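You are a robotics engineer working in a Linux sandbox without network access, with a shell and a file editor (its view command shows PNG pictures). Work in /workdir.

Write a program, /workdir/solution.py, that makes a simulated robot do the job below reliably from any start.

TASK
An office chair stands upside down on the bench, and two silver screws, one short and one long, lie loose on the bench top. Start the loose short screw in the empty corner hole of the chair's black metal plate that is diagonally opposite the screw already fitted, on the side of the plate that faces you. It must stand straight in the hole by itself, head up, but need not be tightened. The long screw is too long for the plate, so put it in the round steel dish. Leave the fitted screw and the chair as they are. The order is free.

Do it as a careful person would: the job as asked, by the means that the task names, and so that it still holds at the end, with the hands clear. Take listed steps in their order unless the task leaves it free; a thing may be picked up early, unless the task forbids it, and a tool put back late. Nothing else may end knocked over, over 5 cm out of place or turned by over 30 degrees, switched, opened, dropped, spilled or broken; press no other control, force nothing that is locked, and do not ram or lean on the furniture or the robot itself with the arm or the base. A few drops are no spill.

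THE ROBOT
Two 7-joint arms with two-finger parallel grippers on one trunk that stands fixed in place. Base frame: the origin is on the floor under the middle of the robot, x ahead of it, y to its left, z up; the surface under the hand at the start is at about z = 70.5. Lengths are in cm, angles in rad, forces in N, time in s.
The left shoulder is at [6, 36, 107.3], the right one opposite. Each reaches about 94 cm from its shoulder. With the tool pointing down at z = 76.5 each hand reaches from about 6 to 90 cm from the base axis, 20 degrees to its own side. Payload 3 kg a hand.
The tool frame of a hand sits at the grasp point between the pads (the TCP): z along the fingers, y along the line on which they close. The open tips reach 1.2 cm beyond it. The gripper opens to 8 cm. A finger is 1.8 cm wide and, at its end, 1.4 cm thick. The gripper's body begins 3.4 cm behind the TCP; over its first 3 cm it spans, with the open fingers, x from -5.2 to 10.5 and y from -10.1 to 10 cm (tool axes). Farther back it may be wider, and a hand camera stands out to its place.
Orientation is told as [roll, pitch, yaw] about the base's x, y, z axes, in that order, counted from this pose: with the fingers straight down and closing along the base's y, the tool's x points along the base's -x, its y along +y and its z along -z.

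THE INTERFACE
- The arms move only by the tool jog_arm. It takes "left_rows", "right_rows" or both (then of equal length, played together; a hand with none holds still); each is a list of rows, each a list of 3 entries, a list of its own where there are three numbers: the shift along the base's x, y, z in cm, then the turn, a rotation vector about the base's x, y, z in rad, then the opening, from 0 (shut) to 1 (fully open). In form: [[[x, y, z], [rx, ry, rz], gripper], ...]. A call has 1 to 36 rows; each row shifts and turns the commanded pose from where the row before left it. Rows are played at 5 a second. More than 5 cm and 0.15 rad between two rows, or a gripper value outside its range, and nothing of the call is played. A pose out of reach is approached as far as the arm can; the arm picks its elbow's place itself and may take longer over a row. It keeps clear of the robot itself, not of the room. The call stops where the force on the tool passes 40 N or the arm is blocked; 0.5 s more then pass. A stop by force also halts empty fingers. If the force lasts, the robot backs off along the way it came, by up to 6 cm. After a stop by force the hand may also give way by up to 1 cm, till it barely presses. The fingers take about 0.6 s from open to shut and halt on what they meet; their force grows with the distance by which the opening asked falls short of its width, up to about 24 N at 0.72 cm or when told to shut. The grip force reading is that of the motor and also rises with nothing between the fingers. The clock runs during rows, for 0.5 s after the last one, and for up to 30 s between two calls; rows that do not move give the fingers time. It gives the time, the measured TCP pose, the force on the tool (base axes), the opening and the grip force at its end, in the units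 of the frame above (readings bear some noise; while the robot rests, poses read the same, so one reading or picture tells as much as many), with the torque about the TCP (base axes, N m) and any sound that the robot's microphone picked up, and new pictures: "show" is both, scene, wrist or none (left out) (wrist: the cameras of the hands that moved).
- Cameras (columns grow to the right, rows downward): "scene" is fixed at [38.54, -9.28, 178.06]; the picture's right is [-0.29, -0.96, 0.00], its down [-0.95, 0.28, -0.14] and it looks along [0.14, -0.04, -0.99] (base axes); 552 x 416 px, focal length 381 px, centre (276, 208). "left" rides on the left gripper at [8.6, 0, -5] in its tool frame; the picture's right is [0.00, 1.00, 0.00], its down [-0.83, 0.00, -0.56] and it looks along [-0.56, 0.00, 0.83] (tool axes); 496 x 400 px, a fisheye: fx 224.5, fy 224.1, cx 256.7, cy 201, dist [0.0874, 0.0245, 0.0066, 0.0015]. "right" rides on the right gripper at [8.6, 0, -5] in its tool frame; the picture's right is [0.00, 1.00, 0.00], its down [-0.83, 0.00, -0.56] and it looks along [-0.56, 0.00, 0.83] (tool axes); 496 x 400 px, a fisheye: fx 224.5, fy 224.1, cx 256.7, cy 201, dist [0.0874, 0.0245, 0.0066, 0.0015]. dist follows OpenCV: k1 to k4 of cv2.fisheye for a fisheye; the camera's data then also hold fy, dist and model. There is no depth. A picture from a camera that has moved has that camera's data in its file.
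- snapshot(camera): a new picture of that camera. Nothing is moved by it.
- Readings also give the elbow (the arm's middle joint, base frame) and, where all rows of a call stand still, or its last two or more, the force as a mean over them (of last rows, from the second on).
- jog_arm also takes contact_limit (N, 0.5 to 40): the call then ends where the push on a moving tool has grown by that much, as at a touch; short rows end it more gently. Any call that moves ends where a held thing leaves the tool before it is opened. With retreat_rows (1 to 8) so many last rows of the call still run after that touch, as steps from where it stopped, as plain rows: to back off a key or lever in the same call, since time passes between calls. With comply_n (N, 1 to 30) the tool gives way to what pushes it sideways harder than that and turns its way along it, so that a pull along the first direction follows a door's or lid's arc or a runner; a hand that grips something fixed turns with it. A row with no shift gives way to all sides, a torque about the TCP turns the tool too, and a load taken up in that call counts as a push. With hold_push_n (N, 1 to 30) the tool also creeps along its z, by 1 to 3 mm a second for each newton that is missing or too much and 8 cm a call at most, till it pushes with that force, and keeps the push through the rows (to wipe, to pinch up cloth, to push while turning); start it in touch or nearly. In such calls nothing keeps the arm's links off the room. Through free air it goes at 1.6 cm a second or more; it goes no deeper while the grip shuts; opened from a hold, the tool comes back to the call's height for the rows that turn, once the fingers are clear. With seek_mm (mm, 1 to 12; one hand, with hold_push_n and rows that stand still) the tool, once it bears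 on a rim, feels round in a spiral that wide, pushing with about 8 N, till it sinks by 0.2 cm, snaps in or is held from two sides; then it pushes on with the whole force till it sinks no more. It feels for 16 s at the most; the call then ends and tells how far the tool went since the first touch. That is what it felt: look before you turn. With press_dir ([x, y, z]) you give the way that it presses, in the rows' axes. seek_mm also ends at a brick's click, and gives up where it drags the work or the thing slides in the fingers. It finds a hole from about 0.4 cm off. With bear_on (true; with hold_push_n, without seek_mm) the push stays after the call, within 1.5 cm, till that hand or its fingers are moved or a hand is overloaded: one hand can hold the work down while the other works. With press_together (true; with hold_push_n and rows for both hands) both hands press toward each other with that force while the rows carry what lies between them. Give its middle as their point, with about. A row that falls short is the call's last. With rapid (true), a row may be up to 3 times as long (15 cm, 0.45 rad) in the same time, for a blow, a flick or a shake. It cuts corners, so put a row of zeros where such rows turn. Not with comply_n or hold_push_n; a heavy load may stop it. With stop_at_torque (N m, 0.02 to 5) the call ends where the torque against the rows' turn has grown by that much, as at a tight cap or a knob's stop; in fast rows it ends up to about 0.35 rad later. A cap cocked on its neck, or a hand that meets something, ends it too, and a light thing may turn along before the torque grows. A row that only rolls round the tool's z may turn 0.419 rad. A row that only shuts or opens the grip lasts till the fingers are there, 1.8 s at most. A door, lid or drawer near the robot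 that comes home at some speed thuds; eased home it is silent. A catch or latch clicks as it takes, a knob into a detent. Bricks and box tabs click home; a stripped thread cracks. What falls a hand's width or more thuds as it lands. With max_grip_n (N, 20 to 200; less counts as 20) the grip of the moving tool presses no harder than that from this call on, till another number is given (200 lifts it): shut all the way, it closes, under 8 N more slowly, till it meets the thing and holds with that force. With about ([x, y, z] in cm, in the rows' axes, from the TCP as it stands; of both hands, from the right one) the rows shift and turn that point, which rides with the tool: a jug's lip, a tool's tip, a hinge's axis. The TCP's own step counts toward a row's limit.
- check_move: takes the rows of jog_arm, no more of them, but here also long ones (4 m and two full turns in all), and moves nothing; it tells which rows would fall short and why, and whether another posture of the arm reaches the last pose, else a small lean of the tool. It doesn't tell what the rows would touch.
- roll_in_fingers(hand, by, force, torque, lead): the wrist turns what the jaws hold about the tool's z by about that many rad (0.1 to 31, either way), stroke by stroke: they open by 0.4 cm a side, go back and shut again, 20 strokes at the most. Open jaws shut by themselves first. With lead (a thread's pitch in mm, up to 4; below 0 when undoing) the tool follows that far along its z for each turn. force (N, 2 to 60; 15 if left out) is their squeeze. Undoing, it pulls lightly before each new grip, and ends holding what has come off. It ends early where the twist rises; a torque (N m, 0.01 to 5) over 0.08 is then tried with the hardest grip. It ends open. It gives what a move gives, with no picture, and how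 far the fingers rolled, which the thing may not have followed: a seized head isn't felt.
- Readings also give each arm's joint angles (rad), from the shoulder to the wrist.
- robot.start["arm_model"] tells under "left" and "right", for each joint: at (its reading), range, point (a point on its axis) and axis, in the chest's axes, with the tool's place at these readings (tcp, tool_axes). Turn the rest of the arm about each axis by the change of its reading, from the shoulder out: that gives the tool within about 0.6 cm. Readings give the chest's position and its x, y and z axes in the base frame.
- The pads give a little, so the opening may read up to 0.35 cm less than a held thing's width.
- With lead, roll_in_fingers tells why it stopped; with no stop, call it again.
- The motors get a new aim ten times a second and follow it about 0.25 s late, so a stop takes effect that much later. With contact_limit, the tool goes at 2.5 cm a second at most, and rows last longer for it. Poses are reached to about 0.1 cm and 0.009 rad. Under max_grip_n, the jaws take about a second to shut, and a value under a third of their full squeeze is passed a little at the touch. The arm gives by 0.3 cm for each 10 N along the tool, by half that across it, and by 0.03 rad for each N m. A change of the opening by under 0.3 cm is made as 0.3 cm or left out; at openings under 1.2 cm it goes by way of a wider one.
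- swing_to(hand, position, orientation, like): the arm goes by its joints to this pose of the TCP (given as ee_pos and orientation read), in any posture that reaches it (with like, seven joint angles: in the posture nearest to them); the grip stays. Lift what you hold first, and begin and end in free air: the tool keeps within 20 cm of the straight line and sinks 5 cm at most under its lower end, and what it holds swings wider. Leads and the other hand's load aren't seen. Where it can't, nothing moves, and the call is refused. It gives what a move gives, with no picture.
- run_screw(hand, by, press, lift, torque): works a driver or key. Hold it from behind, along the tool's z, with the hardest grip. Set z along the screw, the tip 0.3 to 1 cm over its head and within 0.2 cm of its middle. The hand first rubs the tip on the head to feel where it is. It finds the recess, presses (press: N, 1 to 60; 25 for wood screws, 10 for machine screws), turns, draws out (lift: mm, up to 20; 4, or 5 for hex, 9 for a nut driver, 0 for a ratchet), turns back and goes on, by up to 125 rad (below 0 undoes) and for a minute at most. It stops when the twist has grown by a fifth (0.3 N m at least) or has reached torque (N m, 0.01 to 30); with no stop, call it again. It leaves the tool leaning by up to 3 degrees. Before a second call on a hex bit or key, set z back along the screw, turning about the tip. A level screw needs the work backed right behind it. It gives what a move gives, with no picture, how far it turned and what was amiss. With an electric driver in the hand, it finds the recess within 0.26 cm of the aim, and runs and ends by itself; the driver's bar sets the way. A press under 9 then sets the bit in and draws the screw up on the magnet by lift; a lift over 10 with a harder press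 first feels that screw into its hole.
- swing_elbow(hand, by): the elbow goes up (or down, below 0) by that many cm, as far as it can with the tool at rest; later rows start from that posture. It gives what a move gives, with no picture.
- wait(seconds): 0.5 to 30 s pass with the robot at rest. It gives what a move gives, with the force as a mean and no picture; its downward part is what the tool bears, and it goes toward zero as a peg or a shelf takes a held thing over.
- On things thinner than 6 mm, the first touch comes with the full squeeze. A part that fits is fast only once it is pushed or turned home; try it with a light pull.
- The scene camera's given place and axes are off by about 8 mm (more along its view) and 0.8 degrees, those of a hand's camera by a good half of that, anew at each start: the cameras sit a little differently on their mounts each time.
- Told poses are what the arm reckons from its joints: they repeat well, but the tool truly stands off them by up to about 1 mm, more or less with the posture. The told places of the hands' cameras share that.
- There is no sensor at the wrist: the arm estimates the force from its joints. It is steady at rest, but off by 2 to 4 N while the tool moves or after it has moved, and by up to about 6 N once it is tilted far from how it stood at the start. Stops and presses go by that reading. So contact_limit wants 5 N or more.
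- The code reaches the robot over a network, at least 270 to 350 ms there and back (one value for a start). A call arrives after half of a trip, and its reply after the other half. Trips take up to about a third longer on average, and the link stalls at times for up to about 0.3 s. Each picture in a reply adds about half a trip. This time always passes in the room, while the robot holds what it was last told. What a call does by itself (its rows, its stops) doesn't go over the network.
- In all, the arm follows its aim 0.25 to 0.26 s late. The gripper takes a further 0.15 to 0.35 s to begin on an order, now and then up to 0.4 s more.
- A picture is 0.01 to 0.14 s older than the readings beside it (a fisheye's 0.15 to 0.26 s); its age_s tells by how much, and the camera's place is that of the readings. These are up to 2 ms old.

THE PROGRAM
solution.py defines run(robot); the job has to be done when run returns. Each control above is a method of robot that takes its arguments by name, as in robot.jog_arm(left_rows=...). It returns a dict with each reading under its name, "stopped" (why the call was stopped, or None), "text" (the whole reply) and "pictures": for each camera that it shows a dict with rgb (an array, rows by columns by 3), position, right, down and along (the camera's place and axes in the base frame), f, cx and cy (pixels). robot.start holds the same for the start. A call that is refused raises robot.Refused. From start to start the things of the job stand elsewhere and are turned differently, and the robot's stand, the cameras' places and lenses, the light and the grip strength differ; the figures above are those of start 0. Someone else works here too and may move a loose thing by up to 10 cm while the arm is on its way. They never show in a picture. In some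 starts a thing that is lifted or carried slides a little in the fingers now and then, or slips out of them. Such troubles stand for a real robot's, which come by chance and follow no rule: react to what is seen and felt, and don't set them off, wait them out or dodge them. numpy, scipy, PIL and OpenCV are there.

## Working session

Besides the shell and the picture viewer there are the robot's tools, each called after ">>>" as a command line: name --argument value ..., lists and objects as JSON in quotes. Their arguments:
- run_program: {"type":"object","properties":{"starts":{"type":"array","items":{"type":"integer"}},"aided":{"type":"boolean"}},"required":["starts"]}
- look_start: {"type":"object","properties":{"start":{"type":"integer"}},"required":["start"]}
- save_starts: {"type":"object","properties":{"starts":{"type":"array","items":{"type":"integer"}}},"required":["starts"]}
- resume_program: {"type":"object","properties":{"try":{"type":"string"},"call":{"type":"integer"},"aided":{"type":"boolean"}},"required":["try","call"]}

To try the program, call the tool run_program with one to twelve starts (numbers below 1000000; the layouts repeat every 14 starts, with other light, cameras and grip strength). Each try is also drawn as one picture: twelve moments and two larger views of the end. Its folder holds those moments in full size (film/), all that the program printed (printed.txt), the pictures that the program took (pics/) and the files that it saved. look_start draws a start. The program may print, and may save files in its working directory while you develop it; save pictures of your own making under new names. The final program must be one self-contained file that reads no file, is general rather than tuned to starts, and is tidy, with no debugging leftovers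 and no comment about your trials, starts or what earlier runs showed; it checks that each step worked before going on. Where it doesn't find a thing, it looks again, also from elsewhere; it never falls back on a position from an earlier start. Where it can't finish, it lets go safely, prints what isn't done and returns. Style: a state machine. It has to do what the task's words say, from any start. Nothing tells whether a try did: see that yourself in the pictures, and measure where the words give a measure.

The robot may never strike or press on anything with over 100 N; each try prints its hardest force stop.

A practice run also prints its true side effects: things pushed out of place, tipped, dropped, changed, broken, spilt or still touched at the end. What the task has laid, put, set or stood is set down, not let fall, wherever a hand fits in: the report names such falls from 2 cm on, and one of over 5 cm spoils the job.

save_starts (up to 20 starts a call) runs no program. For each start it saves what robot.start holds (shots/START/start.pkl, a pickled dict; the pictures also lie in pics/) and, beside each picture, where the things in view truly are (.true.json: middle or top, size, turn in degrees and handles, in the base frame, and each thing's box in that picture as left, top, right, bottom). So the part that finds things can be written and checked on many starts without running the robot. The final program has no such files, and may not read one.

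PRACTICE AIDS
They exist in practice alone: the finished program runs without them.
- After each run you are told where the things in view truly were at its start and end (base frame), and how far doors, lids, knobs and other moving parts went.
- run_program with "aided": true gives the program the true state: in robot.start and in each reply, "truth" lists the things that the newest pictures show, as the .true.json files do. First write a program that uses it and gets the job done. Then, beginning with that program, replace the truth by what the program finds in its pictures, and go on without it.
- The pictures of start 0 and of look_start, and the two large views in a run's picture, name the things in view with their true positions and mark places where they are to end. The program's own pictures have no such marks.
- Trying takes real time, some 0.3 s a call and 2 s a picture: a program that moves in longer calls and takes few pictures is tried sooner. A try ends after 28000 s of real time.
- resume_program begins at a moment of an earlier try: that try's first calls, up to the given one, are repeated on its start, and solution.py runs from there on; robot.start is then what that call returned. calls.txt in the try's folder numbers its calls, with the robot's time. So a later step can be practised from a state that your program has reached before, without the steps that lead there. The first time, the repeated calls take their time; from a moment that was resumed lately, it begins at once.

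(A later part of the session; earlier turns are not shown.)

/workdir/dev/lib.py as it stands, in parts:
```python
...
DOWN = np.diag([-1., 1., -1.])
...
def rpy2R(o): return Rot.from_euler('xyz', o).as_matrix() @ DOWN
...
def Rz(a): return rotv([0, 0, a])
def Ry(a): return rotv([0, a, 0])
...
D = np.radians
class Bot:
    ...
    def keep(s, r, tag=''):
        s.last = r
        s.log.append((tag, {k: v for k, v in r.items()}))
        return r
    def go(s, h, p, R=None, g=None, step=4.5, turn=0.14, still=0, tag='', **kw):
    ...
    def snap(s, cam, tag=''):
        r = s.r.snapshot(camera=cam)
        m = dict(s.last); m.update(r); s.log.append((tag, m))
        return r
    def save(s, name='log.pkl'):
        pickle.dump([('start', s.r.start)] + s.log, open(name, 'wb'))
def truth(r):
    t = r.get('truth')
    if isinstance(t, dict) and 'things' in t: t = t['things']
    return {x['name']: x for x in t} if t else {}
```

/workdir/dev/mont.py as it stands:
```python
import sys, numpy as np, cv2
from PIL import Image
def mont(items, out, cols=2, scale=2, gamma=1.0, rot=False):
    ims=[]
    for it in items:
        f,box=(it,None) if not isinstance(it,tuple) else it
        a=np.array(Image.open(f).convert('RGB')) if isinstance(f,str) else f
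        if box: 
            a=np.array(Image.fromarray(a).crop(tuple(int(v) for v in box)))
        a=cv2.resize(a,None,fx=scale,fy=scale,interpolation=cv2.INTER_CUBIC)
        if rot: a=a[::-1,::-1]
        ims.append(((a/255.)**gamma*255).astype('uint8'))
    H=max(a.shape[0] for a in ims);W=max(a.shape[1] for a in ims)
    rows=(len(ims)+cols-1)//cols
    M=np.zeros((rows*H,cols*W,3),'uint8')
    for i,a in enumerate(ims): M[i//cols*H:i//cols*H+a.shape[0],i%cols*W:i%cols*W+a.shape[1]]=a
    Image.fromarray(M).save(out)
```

View /workdir/pics/m.png

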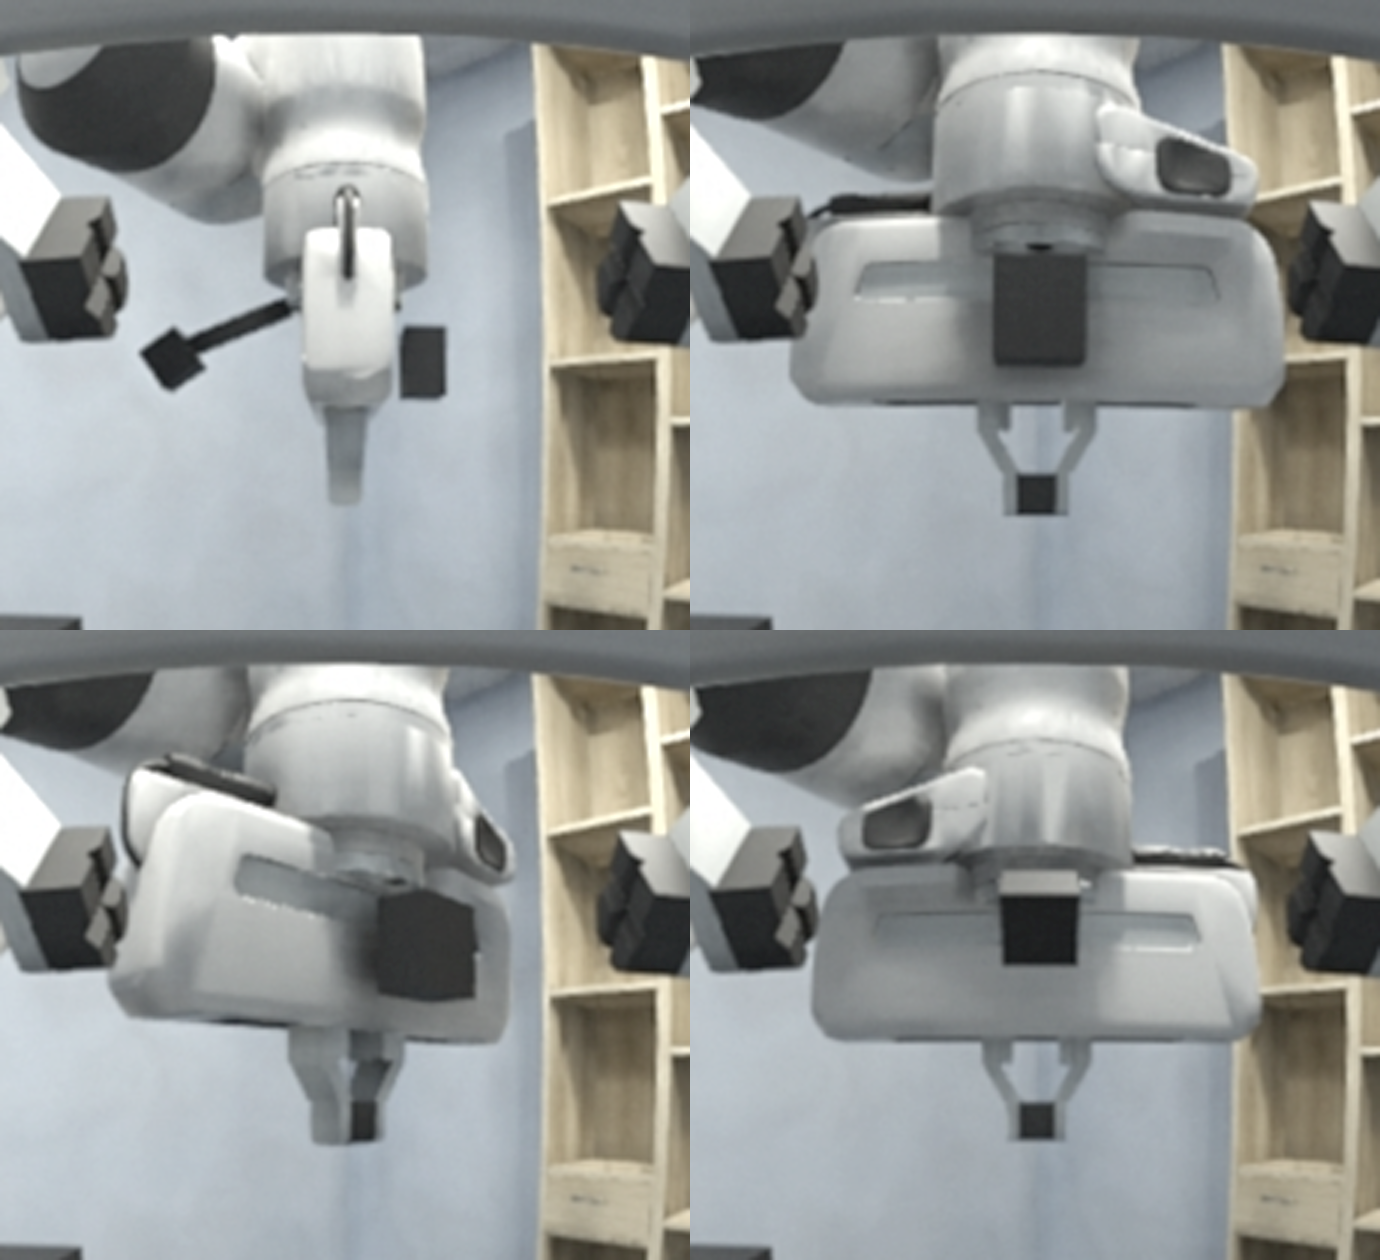

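View /workdir/pics/m2.png

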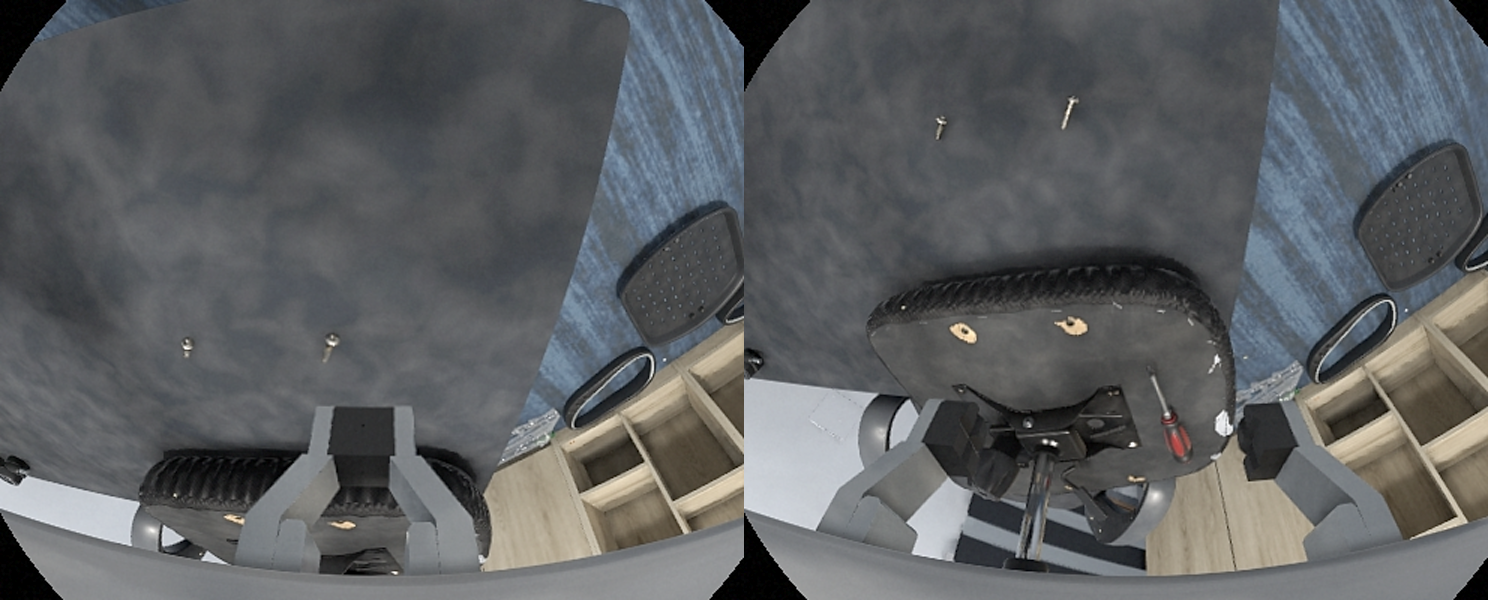

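```bash
cd /workdir/dev; cat >> lib.py <<'EOF'
def lean(yaw, pitch):
    """Tool turned by yaw; pitch>0 puts the camera side low, pitch<0 puts it on top."""
    return Rz(yaw) @ Ry(-pitch) @ DOWN
EOF
cat > exp2.py <<'EOF'
def run(robot):
    b = Bot(robot); T = truth(robot.start)
    S = np.array(T['short screw']['centre']); H = np.array(T['near right plate hole']['top'])
    try:
        b.go('left', [40, 35, 92], DOWN, tag='L')
        b.go('right', [48, -25, 86], DOWN, tag='R')
        b.go('right', S + [4, 0, 7], lean(0, D(-15)), tag='R', still=1); b.snap('right', 'screw top')
        b.go('right', S + [2, 0, 3], lean(0, D(-25)), tag='R', still=1); b.snap('right', 'screw top')
        b.go('right', S + [-1, 0, 3], lean(0, D(28)), tag='R', still=1); b.snap('right', 'screw pick')
        b.go('right', [50, -12, 84], lean(D(90), 0), tag='R')
        b.go('right', [58, -12, 88], lean(D(205), D(-53)), tag='R')
        b.go('right', H + [-12, -6, 10], lean(D(205), D(-53)), tag='R', still=1); b.snap('right', 'hole far')
        b.go('right', H + [-4, -2, 7], lean(D(205), D(-53)), tag='R', still=1); b.snap('right', 'hole')
        b.go('right', H + [-3, -1.5, 3.5], lean(D(205), D(-53)), tag='R', still=1); b.snap('right', 'hole')
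        b.go('right', H + [0, 0, 3.5], lean(D(205), D(-53)), tag='R', still=1); b.snap('right', 'hole'); b.snap('scene')
        print(b.last['text'])
    finally:
        b.save()
EOF
cat lib.py exp2.py > ../solution.py
```

```text
(no output)
```

>>> run_program --starts '[0]' --aided true

```text
start 0: the program ran to its end; ended at 29 s after 19 calls; force stops 0; side effects: none; picture: runs/003_start0/film.png
truly, at the start (base frame, cm): short screw middle [53.9, 3.6, 71.0], turned -90.0 degrees; near right plate hole top [85.5, 1.1, 78.0], turned -90.0 degrees; long screw middle [53.5, 17.6, 71.0], turned -90.0 degrees; screw dish middle [36.5, -28.1, 71.8], turned 105.0 degrees; castor middle [63.0, 8.6, 116.7], turned -90.0 degrees; castor socket middle [85.7, -16.7, 113.5], turned to 0.0 degrees (shut 0.0, open 360.0); gas lift middle [92.9, 12.5, 106.1], slid to -0.0 (shut -10.0, open 0.0); stubby screwdriver middle [57.7, -35.9, 72.1], turned 87.0 degrees; five-star base middle [92.9, 12.5, 112.1], turned to -0.0 degrees (shut 0.0, open 360.0); tilt housing middle [93.1, 11.8, 84.0], turned to -0.0 degrees (shut 0.0, open 12.0); red screwdriver middle [88.8, 29.0, 80.0], turned -175.0 degrees; tilt mechanism middle [92.8, 13.1, 80.3], turned -78.0 degrees; tension knob middle [94.5, 5.2, 85.2], turned to 360.0 degrees (shut 0.0, open 1440.0); chair seat middle [94.4, 14.2, 74.5], turned -90.0 degrees; lint roller middle [68.5, -62.1, 73.1], turned -86.0 degrees
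truly, at the end (base frame, cm): short screw middle [53.9, 3.6, 71.0], turned -90.0 degrees; near right plate hole top [85.5, 1.1, 78.0], turned -90.0 degrees; long screw middle [53.5, 17.6, 71.0], turned -90.0 degrees; screw dish middle [36.5, -28.1, 71.8], turned 105.0 degrees; tension knob middle [94.5, 5.2, 85.2], turned to 360.0 degrees (shut 0.0, open 1440.0); tilt housing middle [93.1, 11.8, 84.0], turned to -0.0 degrees (shut 0.0, open 12.0); tilt mechanism middle [92.8, 13.1, 80.3], turned -78.0 degrees; chair seat middle [94.4, 14.2, 74.5], turned -90.0 degrees; height lever middle [101.9, 16.9, 84.5], turned to -0.0 degrees (shut 0.0, open 12.0); short screw middle [96.4, 24.2, 77.9], turned -70.0 degrees; gas lift middle [92.9, 12.5, 106.1], slid to -0.0 (shut -10.0, open 0.0); red screwdriver middle [88.8, 29.0, 80.0], turned -175.0 degrees; five-star base middle [92.9, 12.5, 112.1], turned to -0.0 degrees (shut 0.0, open 360.0); castor socket middle [85.7, -16.7, 113.5], turned to 0.0 degrees (shut 0.0, open 360.0); castor middle [63.0, 8.6, 116.7], turned -90.0 degrees
truly, parts that move: castor socket turns from 0 (shut) to 360 (open) degrees: 0 at the start, 0 to 0 on the way, 0 at the end; gas lift slides from -100 (shut) to 0 (open) mm: -0 at the start, -0 to -0 on the way, -0 at the end; five-star base turns from 0 (shut) to 360 (open) degrees: -0 at the start, -0 to -0 on the way, -0 at the end; tilt housing turns from 0 (shut) to 12 (open) degrees: -0 at the start, -0 to -0 on the way, -0 at the end; tension knob turns from 0 (shut) to 1440 (open) degrees: 360 at the start, 360 to 360 on the way, 360 at the end; height lever turns from 0 (shut) to 12 (open) degrees: -0 at the start, -0 to -0 on the way, -0 at the end
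L left at [39.96 34.99 92.  ] err [-0.04 -0.01  0.  ] rerr 0.004 F [0.4, 1.3, 1.2] w 8.0 q [0.051, -0.358, -0.026, 2.902, -0.012, 0.593, 0.037] 
R right at [ 48.02 -25.01  85.98] err [ 0.02 -0.01 -0.02] rerr 0.003 F [-1.0, -0.4, 0.0] w 8.0 q [0.108, 0.089, 0.143, 2.62, -0.033, 0.435, 0.281] 
R right at [57.89  3.64 78.07] err [-0.01  0.04  0.07] rerr 0.004 F [-1.3, -1.0, 0.4] w 8.0 q [0.424, 0.848, 0.234, 1.56, -0.033, 0.969, 0.621] 
R right at [55.93  3.57 74.03] err [ 0.03 -0.03  0.03] rerr 0.004 F [-0.2, 0.3, 0.1] w 8.0 q [0.4, 0.977, 0.264, 1.449, 0.021, 1.1, 0.576] 
R right at [52.85  3.62 74.02] err [-0.05  0.02  0.02] rerr 0.006 F [0.0, -1.2, -0.7] w 8.0 q [1.237, 0.836, -0.536, 2.093, -0.408, -0.026, 1.328] 
R right at [ 50.   -12.    83.97] err [ 0.    0.   -0.03] rerr 0.007 F [0.3, 0.9, -1.1] w 8.0 q [-0.22, 0.372, 0.668, 2.377, -0.469, 0.51, -0.744] 
R right at [ 58.01 -11.94  87.98] err [ 0.01  0.06 -0.02] rerr 0.008 F [1.1, -2.3, -1.3] w 8.0 q [-0.454, 0.475, 0.824, 2.251, -2.861, 0.38, -0.602] 
R right at [73.5  -4.99 87.95] err [ 0.   -0.09 -0.05] rerr 0.005 F [0.2, -2.4, -1.4] w 8.0 q [-0.059, 0.815, 0.483, 1.588, -2.478, 0.152, -1.025] 
R right at [81.5  -0.92 85.07] err [ 0.   -0.02  0.07] rerr 0.005 F [0.9, -3.2, -1.8] w 8.0 q [0.19, 1.103, 0.197, 1.133, -1.817, -0.014, -1.557] 
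R right at [82.48 -0.48 81.48] err [-0.02 -0.08 -0.02] rerr 0.006 F [0.6, -3.1, -2.2] w 8.0 q [0.192, 1.236, 0.209, 1.009, -1.719, -0.023, -1.682] 
R right at [85.49  1.17 81.47] err [-0.01  0.07 -0.03] rerr 0.006 F [0.5, -2.1, 0.6] w 8.0 q [0.162, 1.391, 0.382, 0.845, -1.377, 0.079, -2.187] 
time: 28.0
left_ee_pos: [39.96, 34.96, 92.0]
left_orientation: [0.0, 0.0, -0.002]
left_wrist_force: [0.6, 1.0, -1.3]
left_ft_torque: [-0.02, 0.01, -0.11]
left_width: 8.0
left_grasp_force: 0.0
left_joint angles: [0.051, -0.356, -0.023, 2.899, -0.014, 0.597, 0.04]
left_elbow: [2.81, 36.39, 139.8]
right_ee_pos: [85.49, 1.17, 81.47]
right_orientation: [0.01, 0.925, -2.699]
right_wrist_force: [0.5, -2.1, 0.6]
right_ft_torque: [0.04, 0.02, 0.15]
right_width: 8.0
right_grasp_force: 0.0
right_joint angles: [0.162, 1.391, 0.382, 0.845, -1.377, 0.079, -2.187]
right_elbow: [37.5, -27.7, 105.42]
right joints allow a turn about the tool's z of: [6.109, -1.396]
chest position: [-0.01, -0.0, 107.29]
chest axes: [[1.0, 0.0, 0.0001], [0.0, 1.0, 0.0], [-0.0001, 0.0, 1.0]]
```

```bash
cd /workdir; ls runs/003_start0/pics | grep png; python3 -c "
import sys,glob; sys.path.insert(0,'dev')
from mont import *
fs=sorted(glob.glob('runs/003_start0/pics/*.png'))[3:]
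mont(fs,'pics/m.png',3,1.25,0.7)
"
```

```text
000_left.png
000_right.png
000_scene.png
005_right.png
007_right.png
009_right.png
015_right.png
017_right.png
020_right.png
022_right.png
023_scene.png
```

View /workdir/pics/m.png

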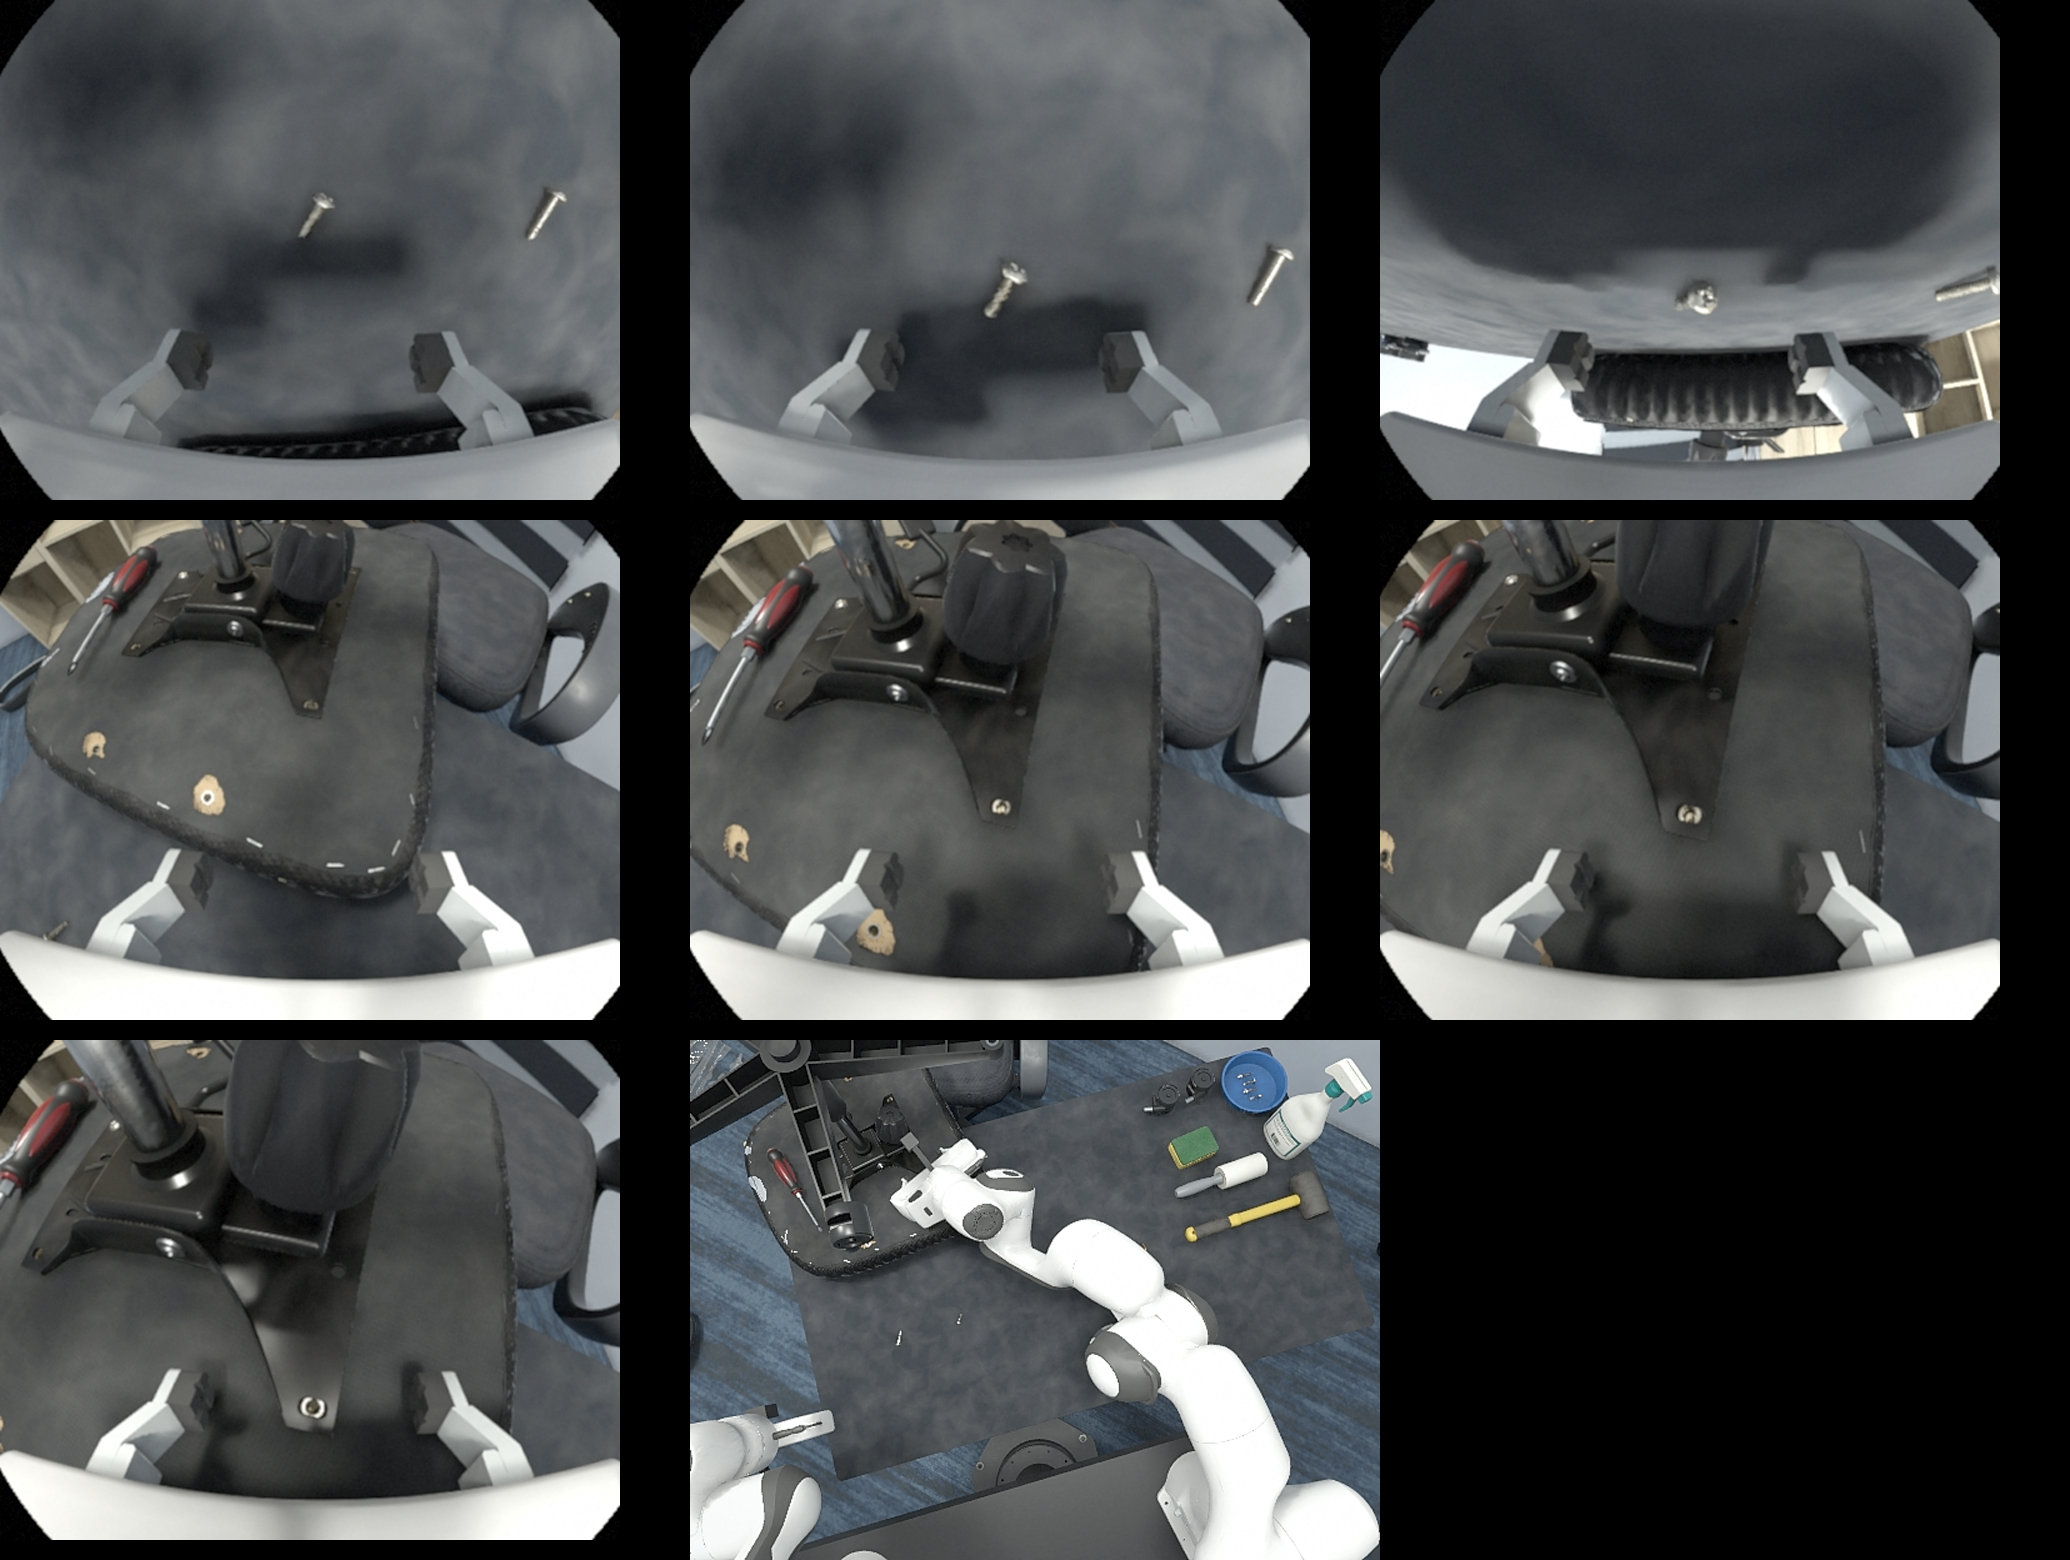

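```bash
cd /workdir; python3 -c "
import sys,glob; sys.path.insert(0,'dev')
from mont import *
p='runs/003_start0/pics/'
def bx(x,y,r=30): return (x-r,y-r,x+r,y+r)
mont([(p+'005_right.png',bx(253,172)),(p+'007_right.png',bx(253,232)),(p+'009_right.png',bx(255,238)),(p+'007_right.png',bx(464,222)),(p+'015_right.png',bx(249,149)),(p+'017_right.png',bx(249,229)),(p+'020_right.png',bx(248,235)),(p+'022_right.png',bx(250,293))],'pics/m.png',4,7,0.7)
"
```

```text
(no output)
```

View /workdir/pics/m.png

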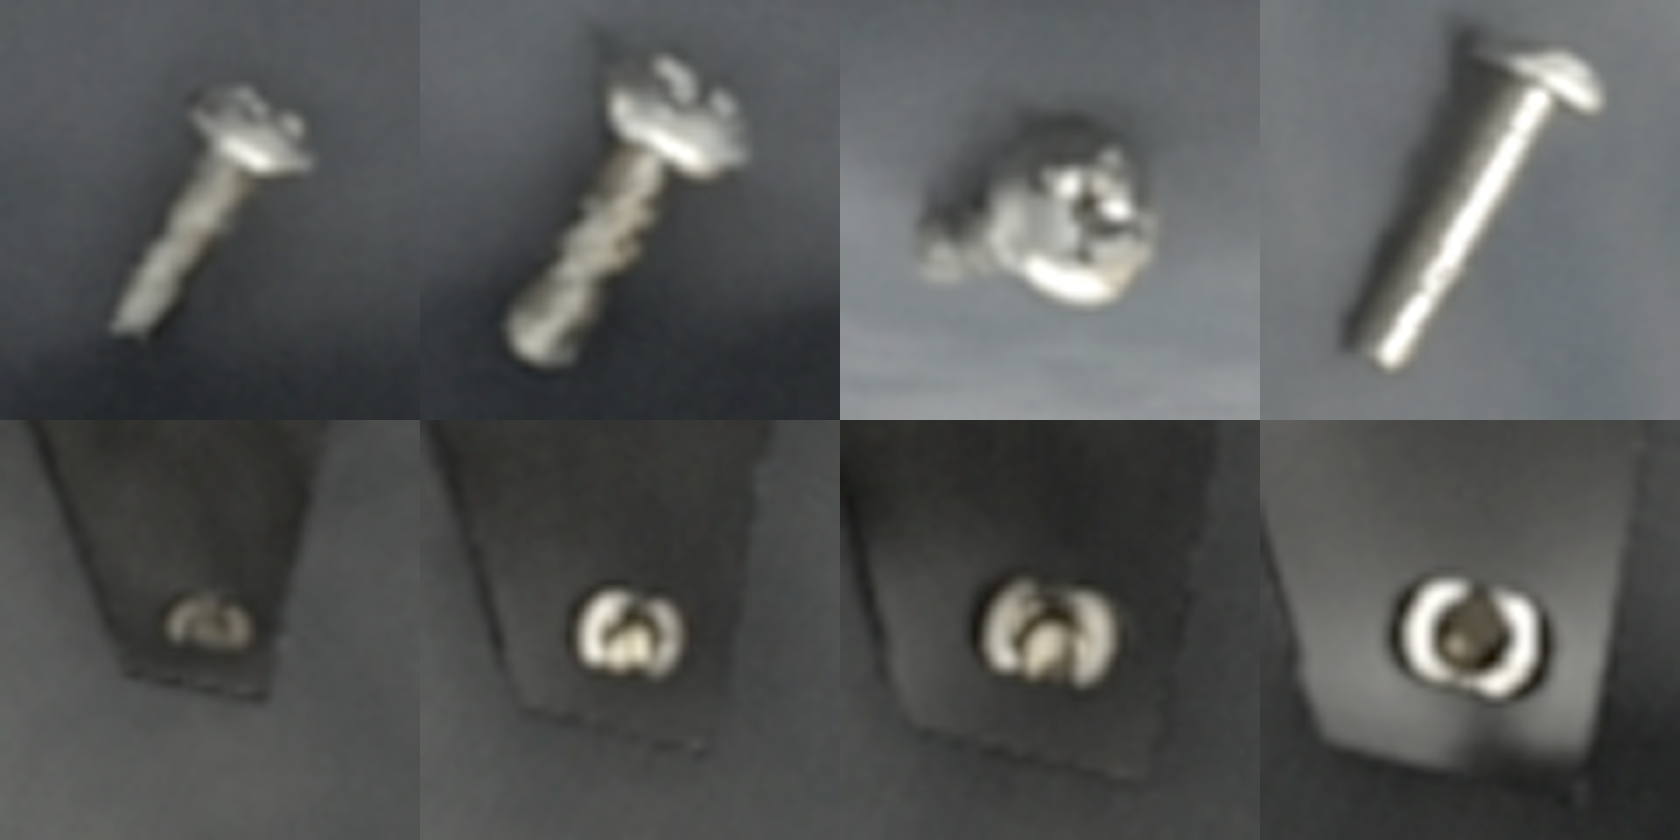

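```bash
cd /workdir/dev; cat >> lib.py <<'EOF'
class Cam:
    def __init__(s, pic):
        s.pos = np.array(pic['position'], float)
        R = np.column_stack([pic['right'], pic['down'], pic['along']]).astype(float)
        u, _, v = np.linalg.svd(R); s.R = u @ v
        s.f = np.array([pic['f'], pic.get('fy', pic['f'])]); s.c = np.array([pic['cx'], pic['cy']])
        s.k = np.array(pic['dist']) if pic.get('model') == 'fisheye' else None
        s.rgb = pic.get('rgb')
    def bend(s, t):
        t2 = t * t; k = s.k
        return t * (1 + t2 * (k[0] + t2 * (k[1] + t2 * (k[2] + t2 * k[3]))))
    def proj(s, P):
        q = (np.asarray(P, float) - s.pos) @ s.R
        if s.k is None: return q[..., :2] / q[..., 2:] * s.f + s.c
        r = np.maximum(np.linalg.norm(q[..., :2], axis=-1, keepdims=True), 1e-9)
        return q[..., :2] / r * s.bend(np.arctan2(r, q[..., 2:])) * s.f + s.c
    def ray(s, uv):
        m = (np.asarray(uv, float) - s.c) / s.f
        if s.k is None: d = np.concatenate([m, np.ones_like(m[..., :1])], -1)
        else:
            r = np.maximum(np.linalg.norm(m, axis=-1, keepdims=True), 1e-9)
            T = np.linspace(0, 1.6, 800); t = np.interp(r, s.bend(T), T)
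            d = np.concatenate([m / r * np.sin(t), np.cos(t)], -1)
        d = d @ s.R.T
        return d / np.linalg.norm(d, axis=-1, keepdims=True)
    def on_z(s, uv, z):
        d = s.ray(uv); return s.pos + d * ((z - s.pos[2]) / d[..., 2:])
EOF
cd ..; python3 -c "
import sys,pickle; sys.path.insert(0,'dev')
from lib import *
L=pickle.load(open('runs/003_start0/log.pkl','rb'))
P=[(t,r) for t,r in L[1:] if r.get('pictures')]
for t,r in P:
    c=Cam(list(r['pictures'].values())[0]); print(t,c.pos,c.proj([53.9,3.6,71.0]),c.proj([85.5,1.1,78]), list(r['pictures'].values())[0]['age_s'])
c=Cam(P[0][1]['pictures']['right'])
h=c.on_z([223+255/7,142+138/7],71.15);t=c.on_z([223+130/7,142+332/7],70.8);print(h,t,np.linalg.norm(h-t),np.degrees(np.arctan2(*(t-h)[[1,0]])))
print(np.linalg.norm(c.on_z([223+190/7,142+110/7],71.15)-c.on_z([223+315/7,142+165/7],71.15)))
c=Cam(P[6][1]['pictures']['right'])
for z in (78,78.5): print(c.on_z([220+(1472-1260)/7-.5,263+(637-420)/7-.5],z), np.linalg.norm(c.on_z([220+(1402-1260)/7,263+(625-420)/7],z)-c.on_z([220+(1543-1260)/7,263+(650-420)/7],z)), np.linalg.norm(c.on_z([220+(1437-1260)/7,263+(630-420)/7],z)-c.on_z([220+(1508-1260)/7,263+(643-420)/7],z)))
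r=P[6][1];p=np.array(r['right_ee_pos']);R=rpy2R(r['right_orientation']);print(R.T@(c.pos-p),R.T@c.R)
"
cd dev; cat > exp3.py <<'EOF'
def run(robot):
    b = Bot(robot); T = truth(robot.start)
    try:
        b.go('left', [40, 35, 92], DOWN, tag='L')
        b.go('right', [48, -25, 86], DOWN, tag='R', g=0)
        for pitch, z in ((0, 72.1), (15, 72.2), (28, 72.3), (34, 72.4), (40, 73.2), (-30, 72.3), (-45, 72.4), (-55, 73.0)):
            R = lean(0, D(pitch))
            b.go('right', [50, -12, 75], R, tag='.')
            b.go('right', [50, -12, z], R, tag='.', still=1)
            r = b.go('right', [50, -12, z - 1.2], R, tag='touch %d' % pitch, step=0.06, contact_limit=5)
            b.go('right', [50, -12, 75], R, tag='.')
    finally:
        b.save()
EOF
cat lib.py exp3.py > ../solution.py
```

```text
screw top [50.8   3.64 85.13] [256.296 174.69 ] [234.985 463.078] 0.25
screw top [50.15  3.58 82.18] [256.699 236.731] [230.009 562.593] 0.229
screw pick [42.85  3.57 74.42] [256.611 243.314] [241.991 333.154] 0.241
hole far [74.43 -4.5  97.87] [123.158 392.228] [252.254 150.062] 0.252
hole [82.47 -0.44 94.98] [115.857 476.737] [254.692 230.749] 0.231
hole [83.5   0.03 91.36] [ 97.72  508.798] [255.817 236.553] 0.247
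hole [86.41  1.73 91.35] [100.664 540.24 ] [258.545 294.809] 0.236
 [ 38.54  -9.28 178.06] [216.677 223.162] [191.126 108.549] 0.042
[53.033  3.797 71.15 ] [54.945  2.62  70.8  ] 2.2722374387570676 -31.63534614480459
1.2247609729084878
[85.357  1.585 78.   ] 1.1691688455811629 0.5891744592411935
[85.396  1.591 78.5  ] 1.1253797502410454 0.5671080000935798
[ 8.535 -0.061 -5.092] [[-0.    -0.829 -0.56 ]
 [ 1.    -0.001  0.001]
 [-0.001 -0.56   0.829]]
```

>>> run_program --starts '[0]'

```text
start 0: the program ran to its end; ended at 63 s after 35 calls; force stops 0; side effects: none; picture: runs/004_start0/film.png
truly, at the start (base frame, cm): short screw middle [53.9, 3.6, 71.0], turned -90.0 degrees; near right plate hole top [85.5, 1.1, 78.0], turned -90.0 degrees; long screw middle [53.5, 17.6, 71.0], turned -90.0 degrees; screw dish middle [36.5, -28.1, 71.8], turned 105.0 degrees; castor middle [63.0, 8.6, 116.7], turned -90.0 degrees; castor socket middle [85.7, -16.7, 113.5], turned to 0.0 degrees (shut 0.0, open 360.0); gas lift middle [92.9, 12.5, 106.1], slid to -0.0 (shut -10.0, open 0.0); stubby screwdriver middle [57.7, -35.9, 72.1], turned 87.0 degrees; five-star base middle [92.9, 12.5, 112.1], turned to -0.0 degrees (shut 0.0, open 360.0); tilt housing middle [93.1, 11.8, 84.0], turned to -0.0 degrees (shut 0.0, open 12.0); red screwdriver middle [88.8, 29.0, 80.0], turned -175.0 degrees; tilt mechanism middle [92.8, 13.1, 80.3], turned -78.0 degrees; tension knob middle [94.5, 5.2, 85.2], turned to 360.0 degrees (shut 0.0, open 1440.0); chair seat middle [94.4, 14.2, 74.5], turned -90.0 degrees; lint roller middle [68.5, -62.1, 73.1], turned -86.0 degrees
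truly, at the end (base frame, cm): short screw middle [53.9, 3.6, 71.0], turned -90.0 degrees; near right plate hole top [85.5, 1.1, 78.0], turned -90.0 degrees; long screw middle [53.5, 17.6, 71.0], turned -90.0 degrees; screw dish middle [36.5, -28.1, 71.8], turned 105.0 degrees; stubby screwdriver middle [57.7, -35.9, 72.1], turned 87.0 degrees; castor middle [63.0, 8.6, 116.7], turned -90.0 degrees
truly, parts that move: castor socket turns from 0 (shut) to 360 (open) degrees: 0 at the start, 0 to 0 on the way, 0 at the end; gas lift slides from -100 (shut) to 0 (open) mm: -0 at the start, -0 to -0 on the way, -0 at the end; five-star base turns from 0 (shut) to 360 (open) degrees: -0 at the start, -0 to -0 on the way, -0 at the end; tilt housing turns from 0 (shut) to 12 (open) degrees: -0 at the start, -0 to -0 on the way, -0 at the end; tension knob turns from 0 (shut) to 1440 (open) degrees: 360 at the start, 360 to 360 on the way, 360 at the end
 was asked; the commanded pose now lies on the row's line, as far along as the tool got
. right at [ 49.99 -11.96  75.03] err [-0.01  0.04  0.03] rerr 0.003 F [0.1, -1.8, 1.4] w 0.0 q [1.47, 0.965, -0.771, 2.534, -0.009, -0.572, 1.093] 
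. right at [ 50.03 -11.99  75.02] err [0.03 0.01 0.02] rerr 0.008 F [-2.6, 1.5, 1.8] w 0.0 q [0.08, 0.709, 0.358, 1.979, -0.037, 0.969, 0.435] 
. right at [ 49.96 -11.96  72.29] err [-0.04  0.04 -0.01] rerr 0.005 F [-2.0, -1.0, -0.2] w 0.0 q [0.093, 0.777, 0.34, 1.951, -0.042, 0.935, 0.436] 
touch -30 right at [ 49.97 -11.98  72.04] err [-0.03  0.02  0.94] rerr 0.006 F [-1.8, -0.3, -0.3] w 0.0 q [0.094, 0.78, 0.339, 1.95, -0.044, 0.934, 0.436] stopped in row 8 (right hand): the force on the tool changed by as much as was asked; the commanded pose now lies on the row's line, as far along as the tool got
. right at [ 50.   -12.11  74.97] err [ 0.   -0.11 -0.03] rerr 0.007 F [-2.2, -1.6, -0.3] w 0.0 q [0.087, 0.712, 0.351, 1.972, -0.035, 0.983, 0.436] 
. right at [ 50.04 -11.96  75.14] err [0.04 0.04 0.14] rerr 0.003 F [-1.2, 0.6, 1.2] w 0.0 q [0.073, 0.855, 0.358, 1.742, 0.023, 1.312, 0.403] 
. right at [ 50.03 -12.    72.34] err [ 0.03  0.   -0.06] rerr 0.003 F [-3.6, 0.4, 1.3] w 0.0 q [0.087, 0.918, 0.344, 1.709, 0.012, 1.283, 0.398] 
touch -45 right at [ 50.04 -11.97  72.04] err [0.04 0.03 0.84] rerr 0.003 F [-2.7, 2.1, 1.1] w 0.0 q [0.089, 0.925, 0.342, 1.705, 0.01, 1.281, 0.398] stopped in row 9 (right hand): the force on the tool changed by as much as was asked; the commanded pose now lies on the row's line, as far along as the tool got
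. right at [ 49.94 -11.99  75.02] err [-0.06  0.01  0.02] rerr 0.005 F [-2.3, -0.1, 0.8] w 0.0 q [0.077, 0.859, 0.354, 1.738, 0.028, 1.319, 0.4] 
. right at [ 50.02 -12.    75.03] err [0.02 0.   0.03] rerr 0.003 F [-2.4, 1.2, 1.1] w 0.0 q [0.08, 0.976, 0.353, 1.564, 0.054, 1.538, 0.398] 
. right at [ 49.93 -11.97  72.95] err [-0.07  0.03 -0.05] rerr 0.005 F [-2.6, 0.7, 1.4] w 0.0 q [0.089, 1.026, 0.342, 1.532, 0.049, 1.527, 0.389] 
touch -55 right at [ 50.04 -12.01  72.25] err [ 0.04 -0.01  0.45] rerr 0.005 F [-2.1, 1.8, 2.8] w 0.0 q [0.093, 1.044, 0.339, 1.518, 0.045, 1.522, 0.387] stopped in row 14 (right hand): the force on the tool changed by as much as was asked; the commanded pose now lies on the row's line, as far along as the tool got
. right at [ 49.95 -12.02  74.99] err [-0.05 -0.02 -0.01] rerr 0.005 F [-1.6, 2.3, 2.2] w 0.0 q [0.082, 0.972, 0.349, 1.569, 0.056, 1.532, 0.396]
```

```bash
cd /workdir; grep -a touch runs/004_start0/printed.txt | cut -c1-200
```

```text
touch 0 right at [ 50.03 -12.    71.77] err [0.03 0.   0.87] rerr 0.007 F [-0.3, -0.2, 0.2] w 0.0 q [0.387, 0.625, 0.077, 2.304, -0.197, 0.215, 0.648] stopped in row 9 (right hand): the force on the t
touch 15 right at [ 49.99 -12.03  71.94] err [-0.01 -0.03  0.94] rerr 0.002 F [-0.4, -0.5, 0.8] w 0.0 q [0.803, 0.665, -0.305, 2.407, -0.314, -0.136, 0.897] stopped in row 8 (right hand): the force on
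touch 28 right at [ 49.99 -11.97  72.01] err [-0.01  0.03  0.91] rerr 0.005 F [0.2, -0.2, -1.5] w 0.0 q [1.166, 0.829, -0.569, 2.464, -0.14, -0.422, 0.967] stopped in row 9 (right hand): the force on 
touch 34 right at [ 50.   -12.01  72.02] err [ 0.   -0.01  0.82] rerr 0.002 F [-0.1, -1.9, -1.0] w 0.0 q [1.283, 0.92, -0.621, 2.477, -0.009, -0.52, 0.97] stopped in row 10 (right hand): the force on 
touch 40 right at [ 49.92 -12.08  72.82] err [-0.08 -0.08  0.82] rerr 0.02 F [2.1, -2.7, -0.1] w 0.0 q [1.468, 1.038, -0.759, 2.499, -0.019, -0.572, 1.161] stopped in row 4 (right hand): the force on 
touch -30 right at [ 49.97 -11.98  72.04] err [-0.03  0.02  0.94] rerr 0.006 F [-1.8, -0.3, -0.3] w 0.0 q [0.094, 0.78, 0.339, 1.95, -0.044, 0.934, 0.436] stopped in row 8 (right hand): the force on t
touch -45 right at [ 50.04 -11.97  72.04] err [0.04 0.03 0.84] rerr 0.003 F [-2.7, 2.1, 1.1] w 0.0 q [0.089, 0.925, 0.342, 1.705, 0.01, 1.281, 0.398] stopped in row 9 (right hand): the force on the to
touch -55 right at [ 50.04 -12.01  72.25] err [ 0.04 -0.01  0.45] rerr 0.005 F [-2.1, 1.8, 2.8] w 0.0 q [0.093, 1.044, 0.339, 1.518, 0.045, 1.522, 0.387] stopped in row 14 (right hand): the force on t
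```

```bash
cd /workdir; python3 -c "
import sys,pickle; sys.path.insert(0,'dev')
from lib import *
for i in range(14):
    s=pickle.load(open(f'shots/{i}/start.pkl','rb'))
    for h in ('right',):
        c=Cam(s['pictures'][h]);am=s['arm_model'][h];p=np.array(s[h+'_ee_pos']);R=rpy2R(s[h+'_orientation'])
        p2=np.array(am['tcp'])+[0,0,107.3]
        print(i,h,R.T@(c.pos-p),(R.T@c.R)[:,2],(R.T@c.R)[:,0],c.f,c.c,c.k,c.rgb.shape, p2-p)
L=pickle.load(open('runs/003_start0/log.pkl','rb'))
for t,r in L[1:]:
    if r.get('pictures') and 'right' in r['pictures']:
        c=Cam(r['pictures']['right']);p=np.array(r['right_ee_pos']);R=rpy2R(r['right_orientation']);print(t,R.T@(c.pos-p),(R.T@c.R)[:,2],(R.T@c.R)[:,0])
"
cd dev; cat > exp4.py <<'EOF'
def run(robot):
    b = Bot(robot)
    try:
        b.go('left', [40, 35, 92], DOWN, tag='L')
        b.go('right', [48, -25, 86], DOWN, tag='R', g=1)
        b.go('right', [56, 3.6, 75], lean(0, D(-25)), tag='R', still=3)
        cum = np.zeros(3)
        for d in ([0, 0, 0], [0, 0, 0], [.03, 0, 0], [.03, 0, 0], [0, .05, 0], [0, .05, 0], [0, 0, .1], [2, 0, 0], [-2, 0, 0], [0, 3, 0], [0, -3, 0], [0, 0, 3], [0, 0, -3], [0,0,0]):
            cum += d
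            r = b.keep(robot.jog_arm(right_rows=[[d, [0, 0, 0], 1], [[0, 0, 0], [0, 0, 0], 1]], show='wrist'), 'step')
            c = r['pictures']['right']
            print('S', d, np.array(r['right_ee_pos']) - cum, np.array(r['right_orientation']), np.array(c['position']) - cum, np.array(c['along']) * 10)
    finally:
        b.save()
EOF
cat lib.py exp4.py > ../solution.py
```

```text
0 right [ 8.68  0.   -5.01] [-0.562  0.001  0.827] [-0.     1.    -0.001] [224.5 224.1] [256.7 201. ] [0.087 0.025 0.007 0.002] (400, 496, 3) [0.02 0.   0.  ]
1 right [ 8.68 -0.07 -5.02] [-0.562 -0.001  0.827] [-0.001  1.     0.   ] [224.5 224.1] [256.7 201. ] [0.087 0.025 0.007 0.002] (400, 496, 3) [ 0.    0.02 -0.01]
2 right [ 8.7   0.04 -5.02] [-0.562  0.     0.827] [-0.001  1.    -0.001] [224.5 224.1] [256.7 201. ] [0.087 0.025 0.007 0.002] (400, 496, 3) [ 0.01  0.02 -0.  ]
3 right [ 8.62 -0.09 -5.03] [-0.563 -0.     0.827] [-0.  1.  0.] [224.5 224.1] [256.7 201. ] [0.087 0.025 0.007 0.002] (400, 496, 3) [ 0.01  0.01 -0.  ]
4 right [ 8.53 -0.03 -5.05] [-0.561  0.001  0.828] [ 0.001  1.    -0.   ] [224.5 224.1] [256.7 201. ] [0.087 0.025 0.007 0.002] (400, 496, 3) [0.02 0.03 0.01]
5 right [ 8.61  -0.065 -5.02 ] [-0.563  0.001  0.826] [ 0.001  1.    -0.001] [224.5 224.1] [256.7 201. ] [0.087 0.025 0.007 0.002] (400, 496, 3) [ 0.03  0.01 -0.01]
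6 right [ 8.63 -0.06 -5.02] [-0.563 -0.001  0.827] [-0.001  1.     0.   ] [224.5 224.1] [256.7 201. ] [0.087 0.025 0.007 0.002] (400, 496, 3) [ 0.02  0.02 -0.  ]
7 right [ 8.57  0.05 -5.03] [-0.561 -0.     0.828] [0. 1. 0.] [224.5 224.1] [256.7 201. ] [0.087 0.025 0.007 0.002] (400, 496, 3) [0.   0.   0.01]
8 right [ 8.54  0.   -5.02] [-0.563  0.     0.826] [ 0.  1. -0.] [224.5 224.1] [256.7 201. ] [0.087 0.025 0.007 0.002] (400, 496, 3) [ 0.    0.01 -0.  ]
9 right [ 8.67 -0.04 -5.03] [-0.562  0.     0.827] [0. 1. 0.] [224.5 224.1] [256.7 201. ] [0.087 0.025 0.007 0.002] (400, 496, 3) [0.01 0.   0.01]
10 right [ 8.59 -0.04 -5.03] [-0.563 -0.     0.826] [0.001 1.    0.001] [224.5 224.1] [256.7 201. ] [0.087 0.025 0.007 0.002] (400, 496, 3) [0.01 0.01 0.  ]
11 right [ 8.7  -0.08 -4.89] [-0.563 -0.     0.827] [-0.  1.  0.] [224.5 224.1] [256.7 201. ] [0.087 0.025 0.007 0.002] (400, 496, 3) [ 0.    0.01 -0.01]
12 right [ 8.57 -0.04 -5.02] [-0.563  0.     0.827] [-0.  1. -0.] [224.5 224.1] [256.7 201. ] [0.087 0.025 0.007 0.002] (400, 496, 3) [0.   0.02 0.01]
13 right [ 8.65  0.09 -5.01] [-0.562 -0.002  0.827] [-0.001  1.     0.001] [224.5 224.1] [256.7 201. ] [0.087 0.025 0.007 0.002] (400, 496, 3) [-0.02  0.01  0.  ]
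screw top [ 8.692 -0.01  -4.957] [-0.563  0.001  0.826] [-0.001  1.    -0.001]
screw top [ 8.666  0.032 -4.973] [-0.563 -0.     0.827] [-0.  1.  0.]
screw pick [ 8.66  -0.01  -5.016] [-0.563 -0.002  0.827] [-0.     1.     0.002]
hole far [ 8.575 -0.02  -5.097] [-0.562  0.     0.827] [-0.001  1.    -0.001]
hole [ 8.565 -0.007 -5.1  ] [-0.561 -0.001  0.828] [-0.001  1.     0.001]
hole [ 8.561 -0.076 -5.061] [-0.561 -0.     0.828] [0. 1. 0.]
hole [ 8.535 -0.061 -5.092] [-0.56   0.001  0.829] [-0.     1.    -0.001]
```

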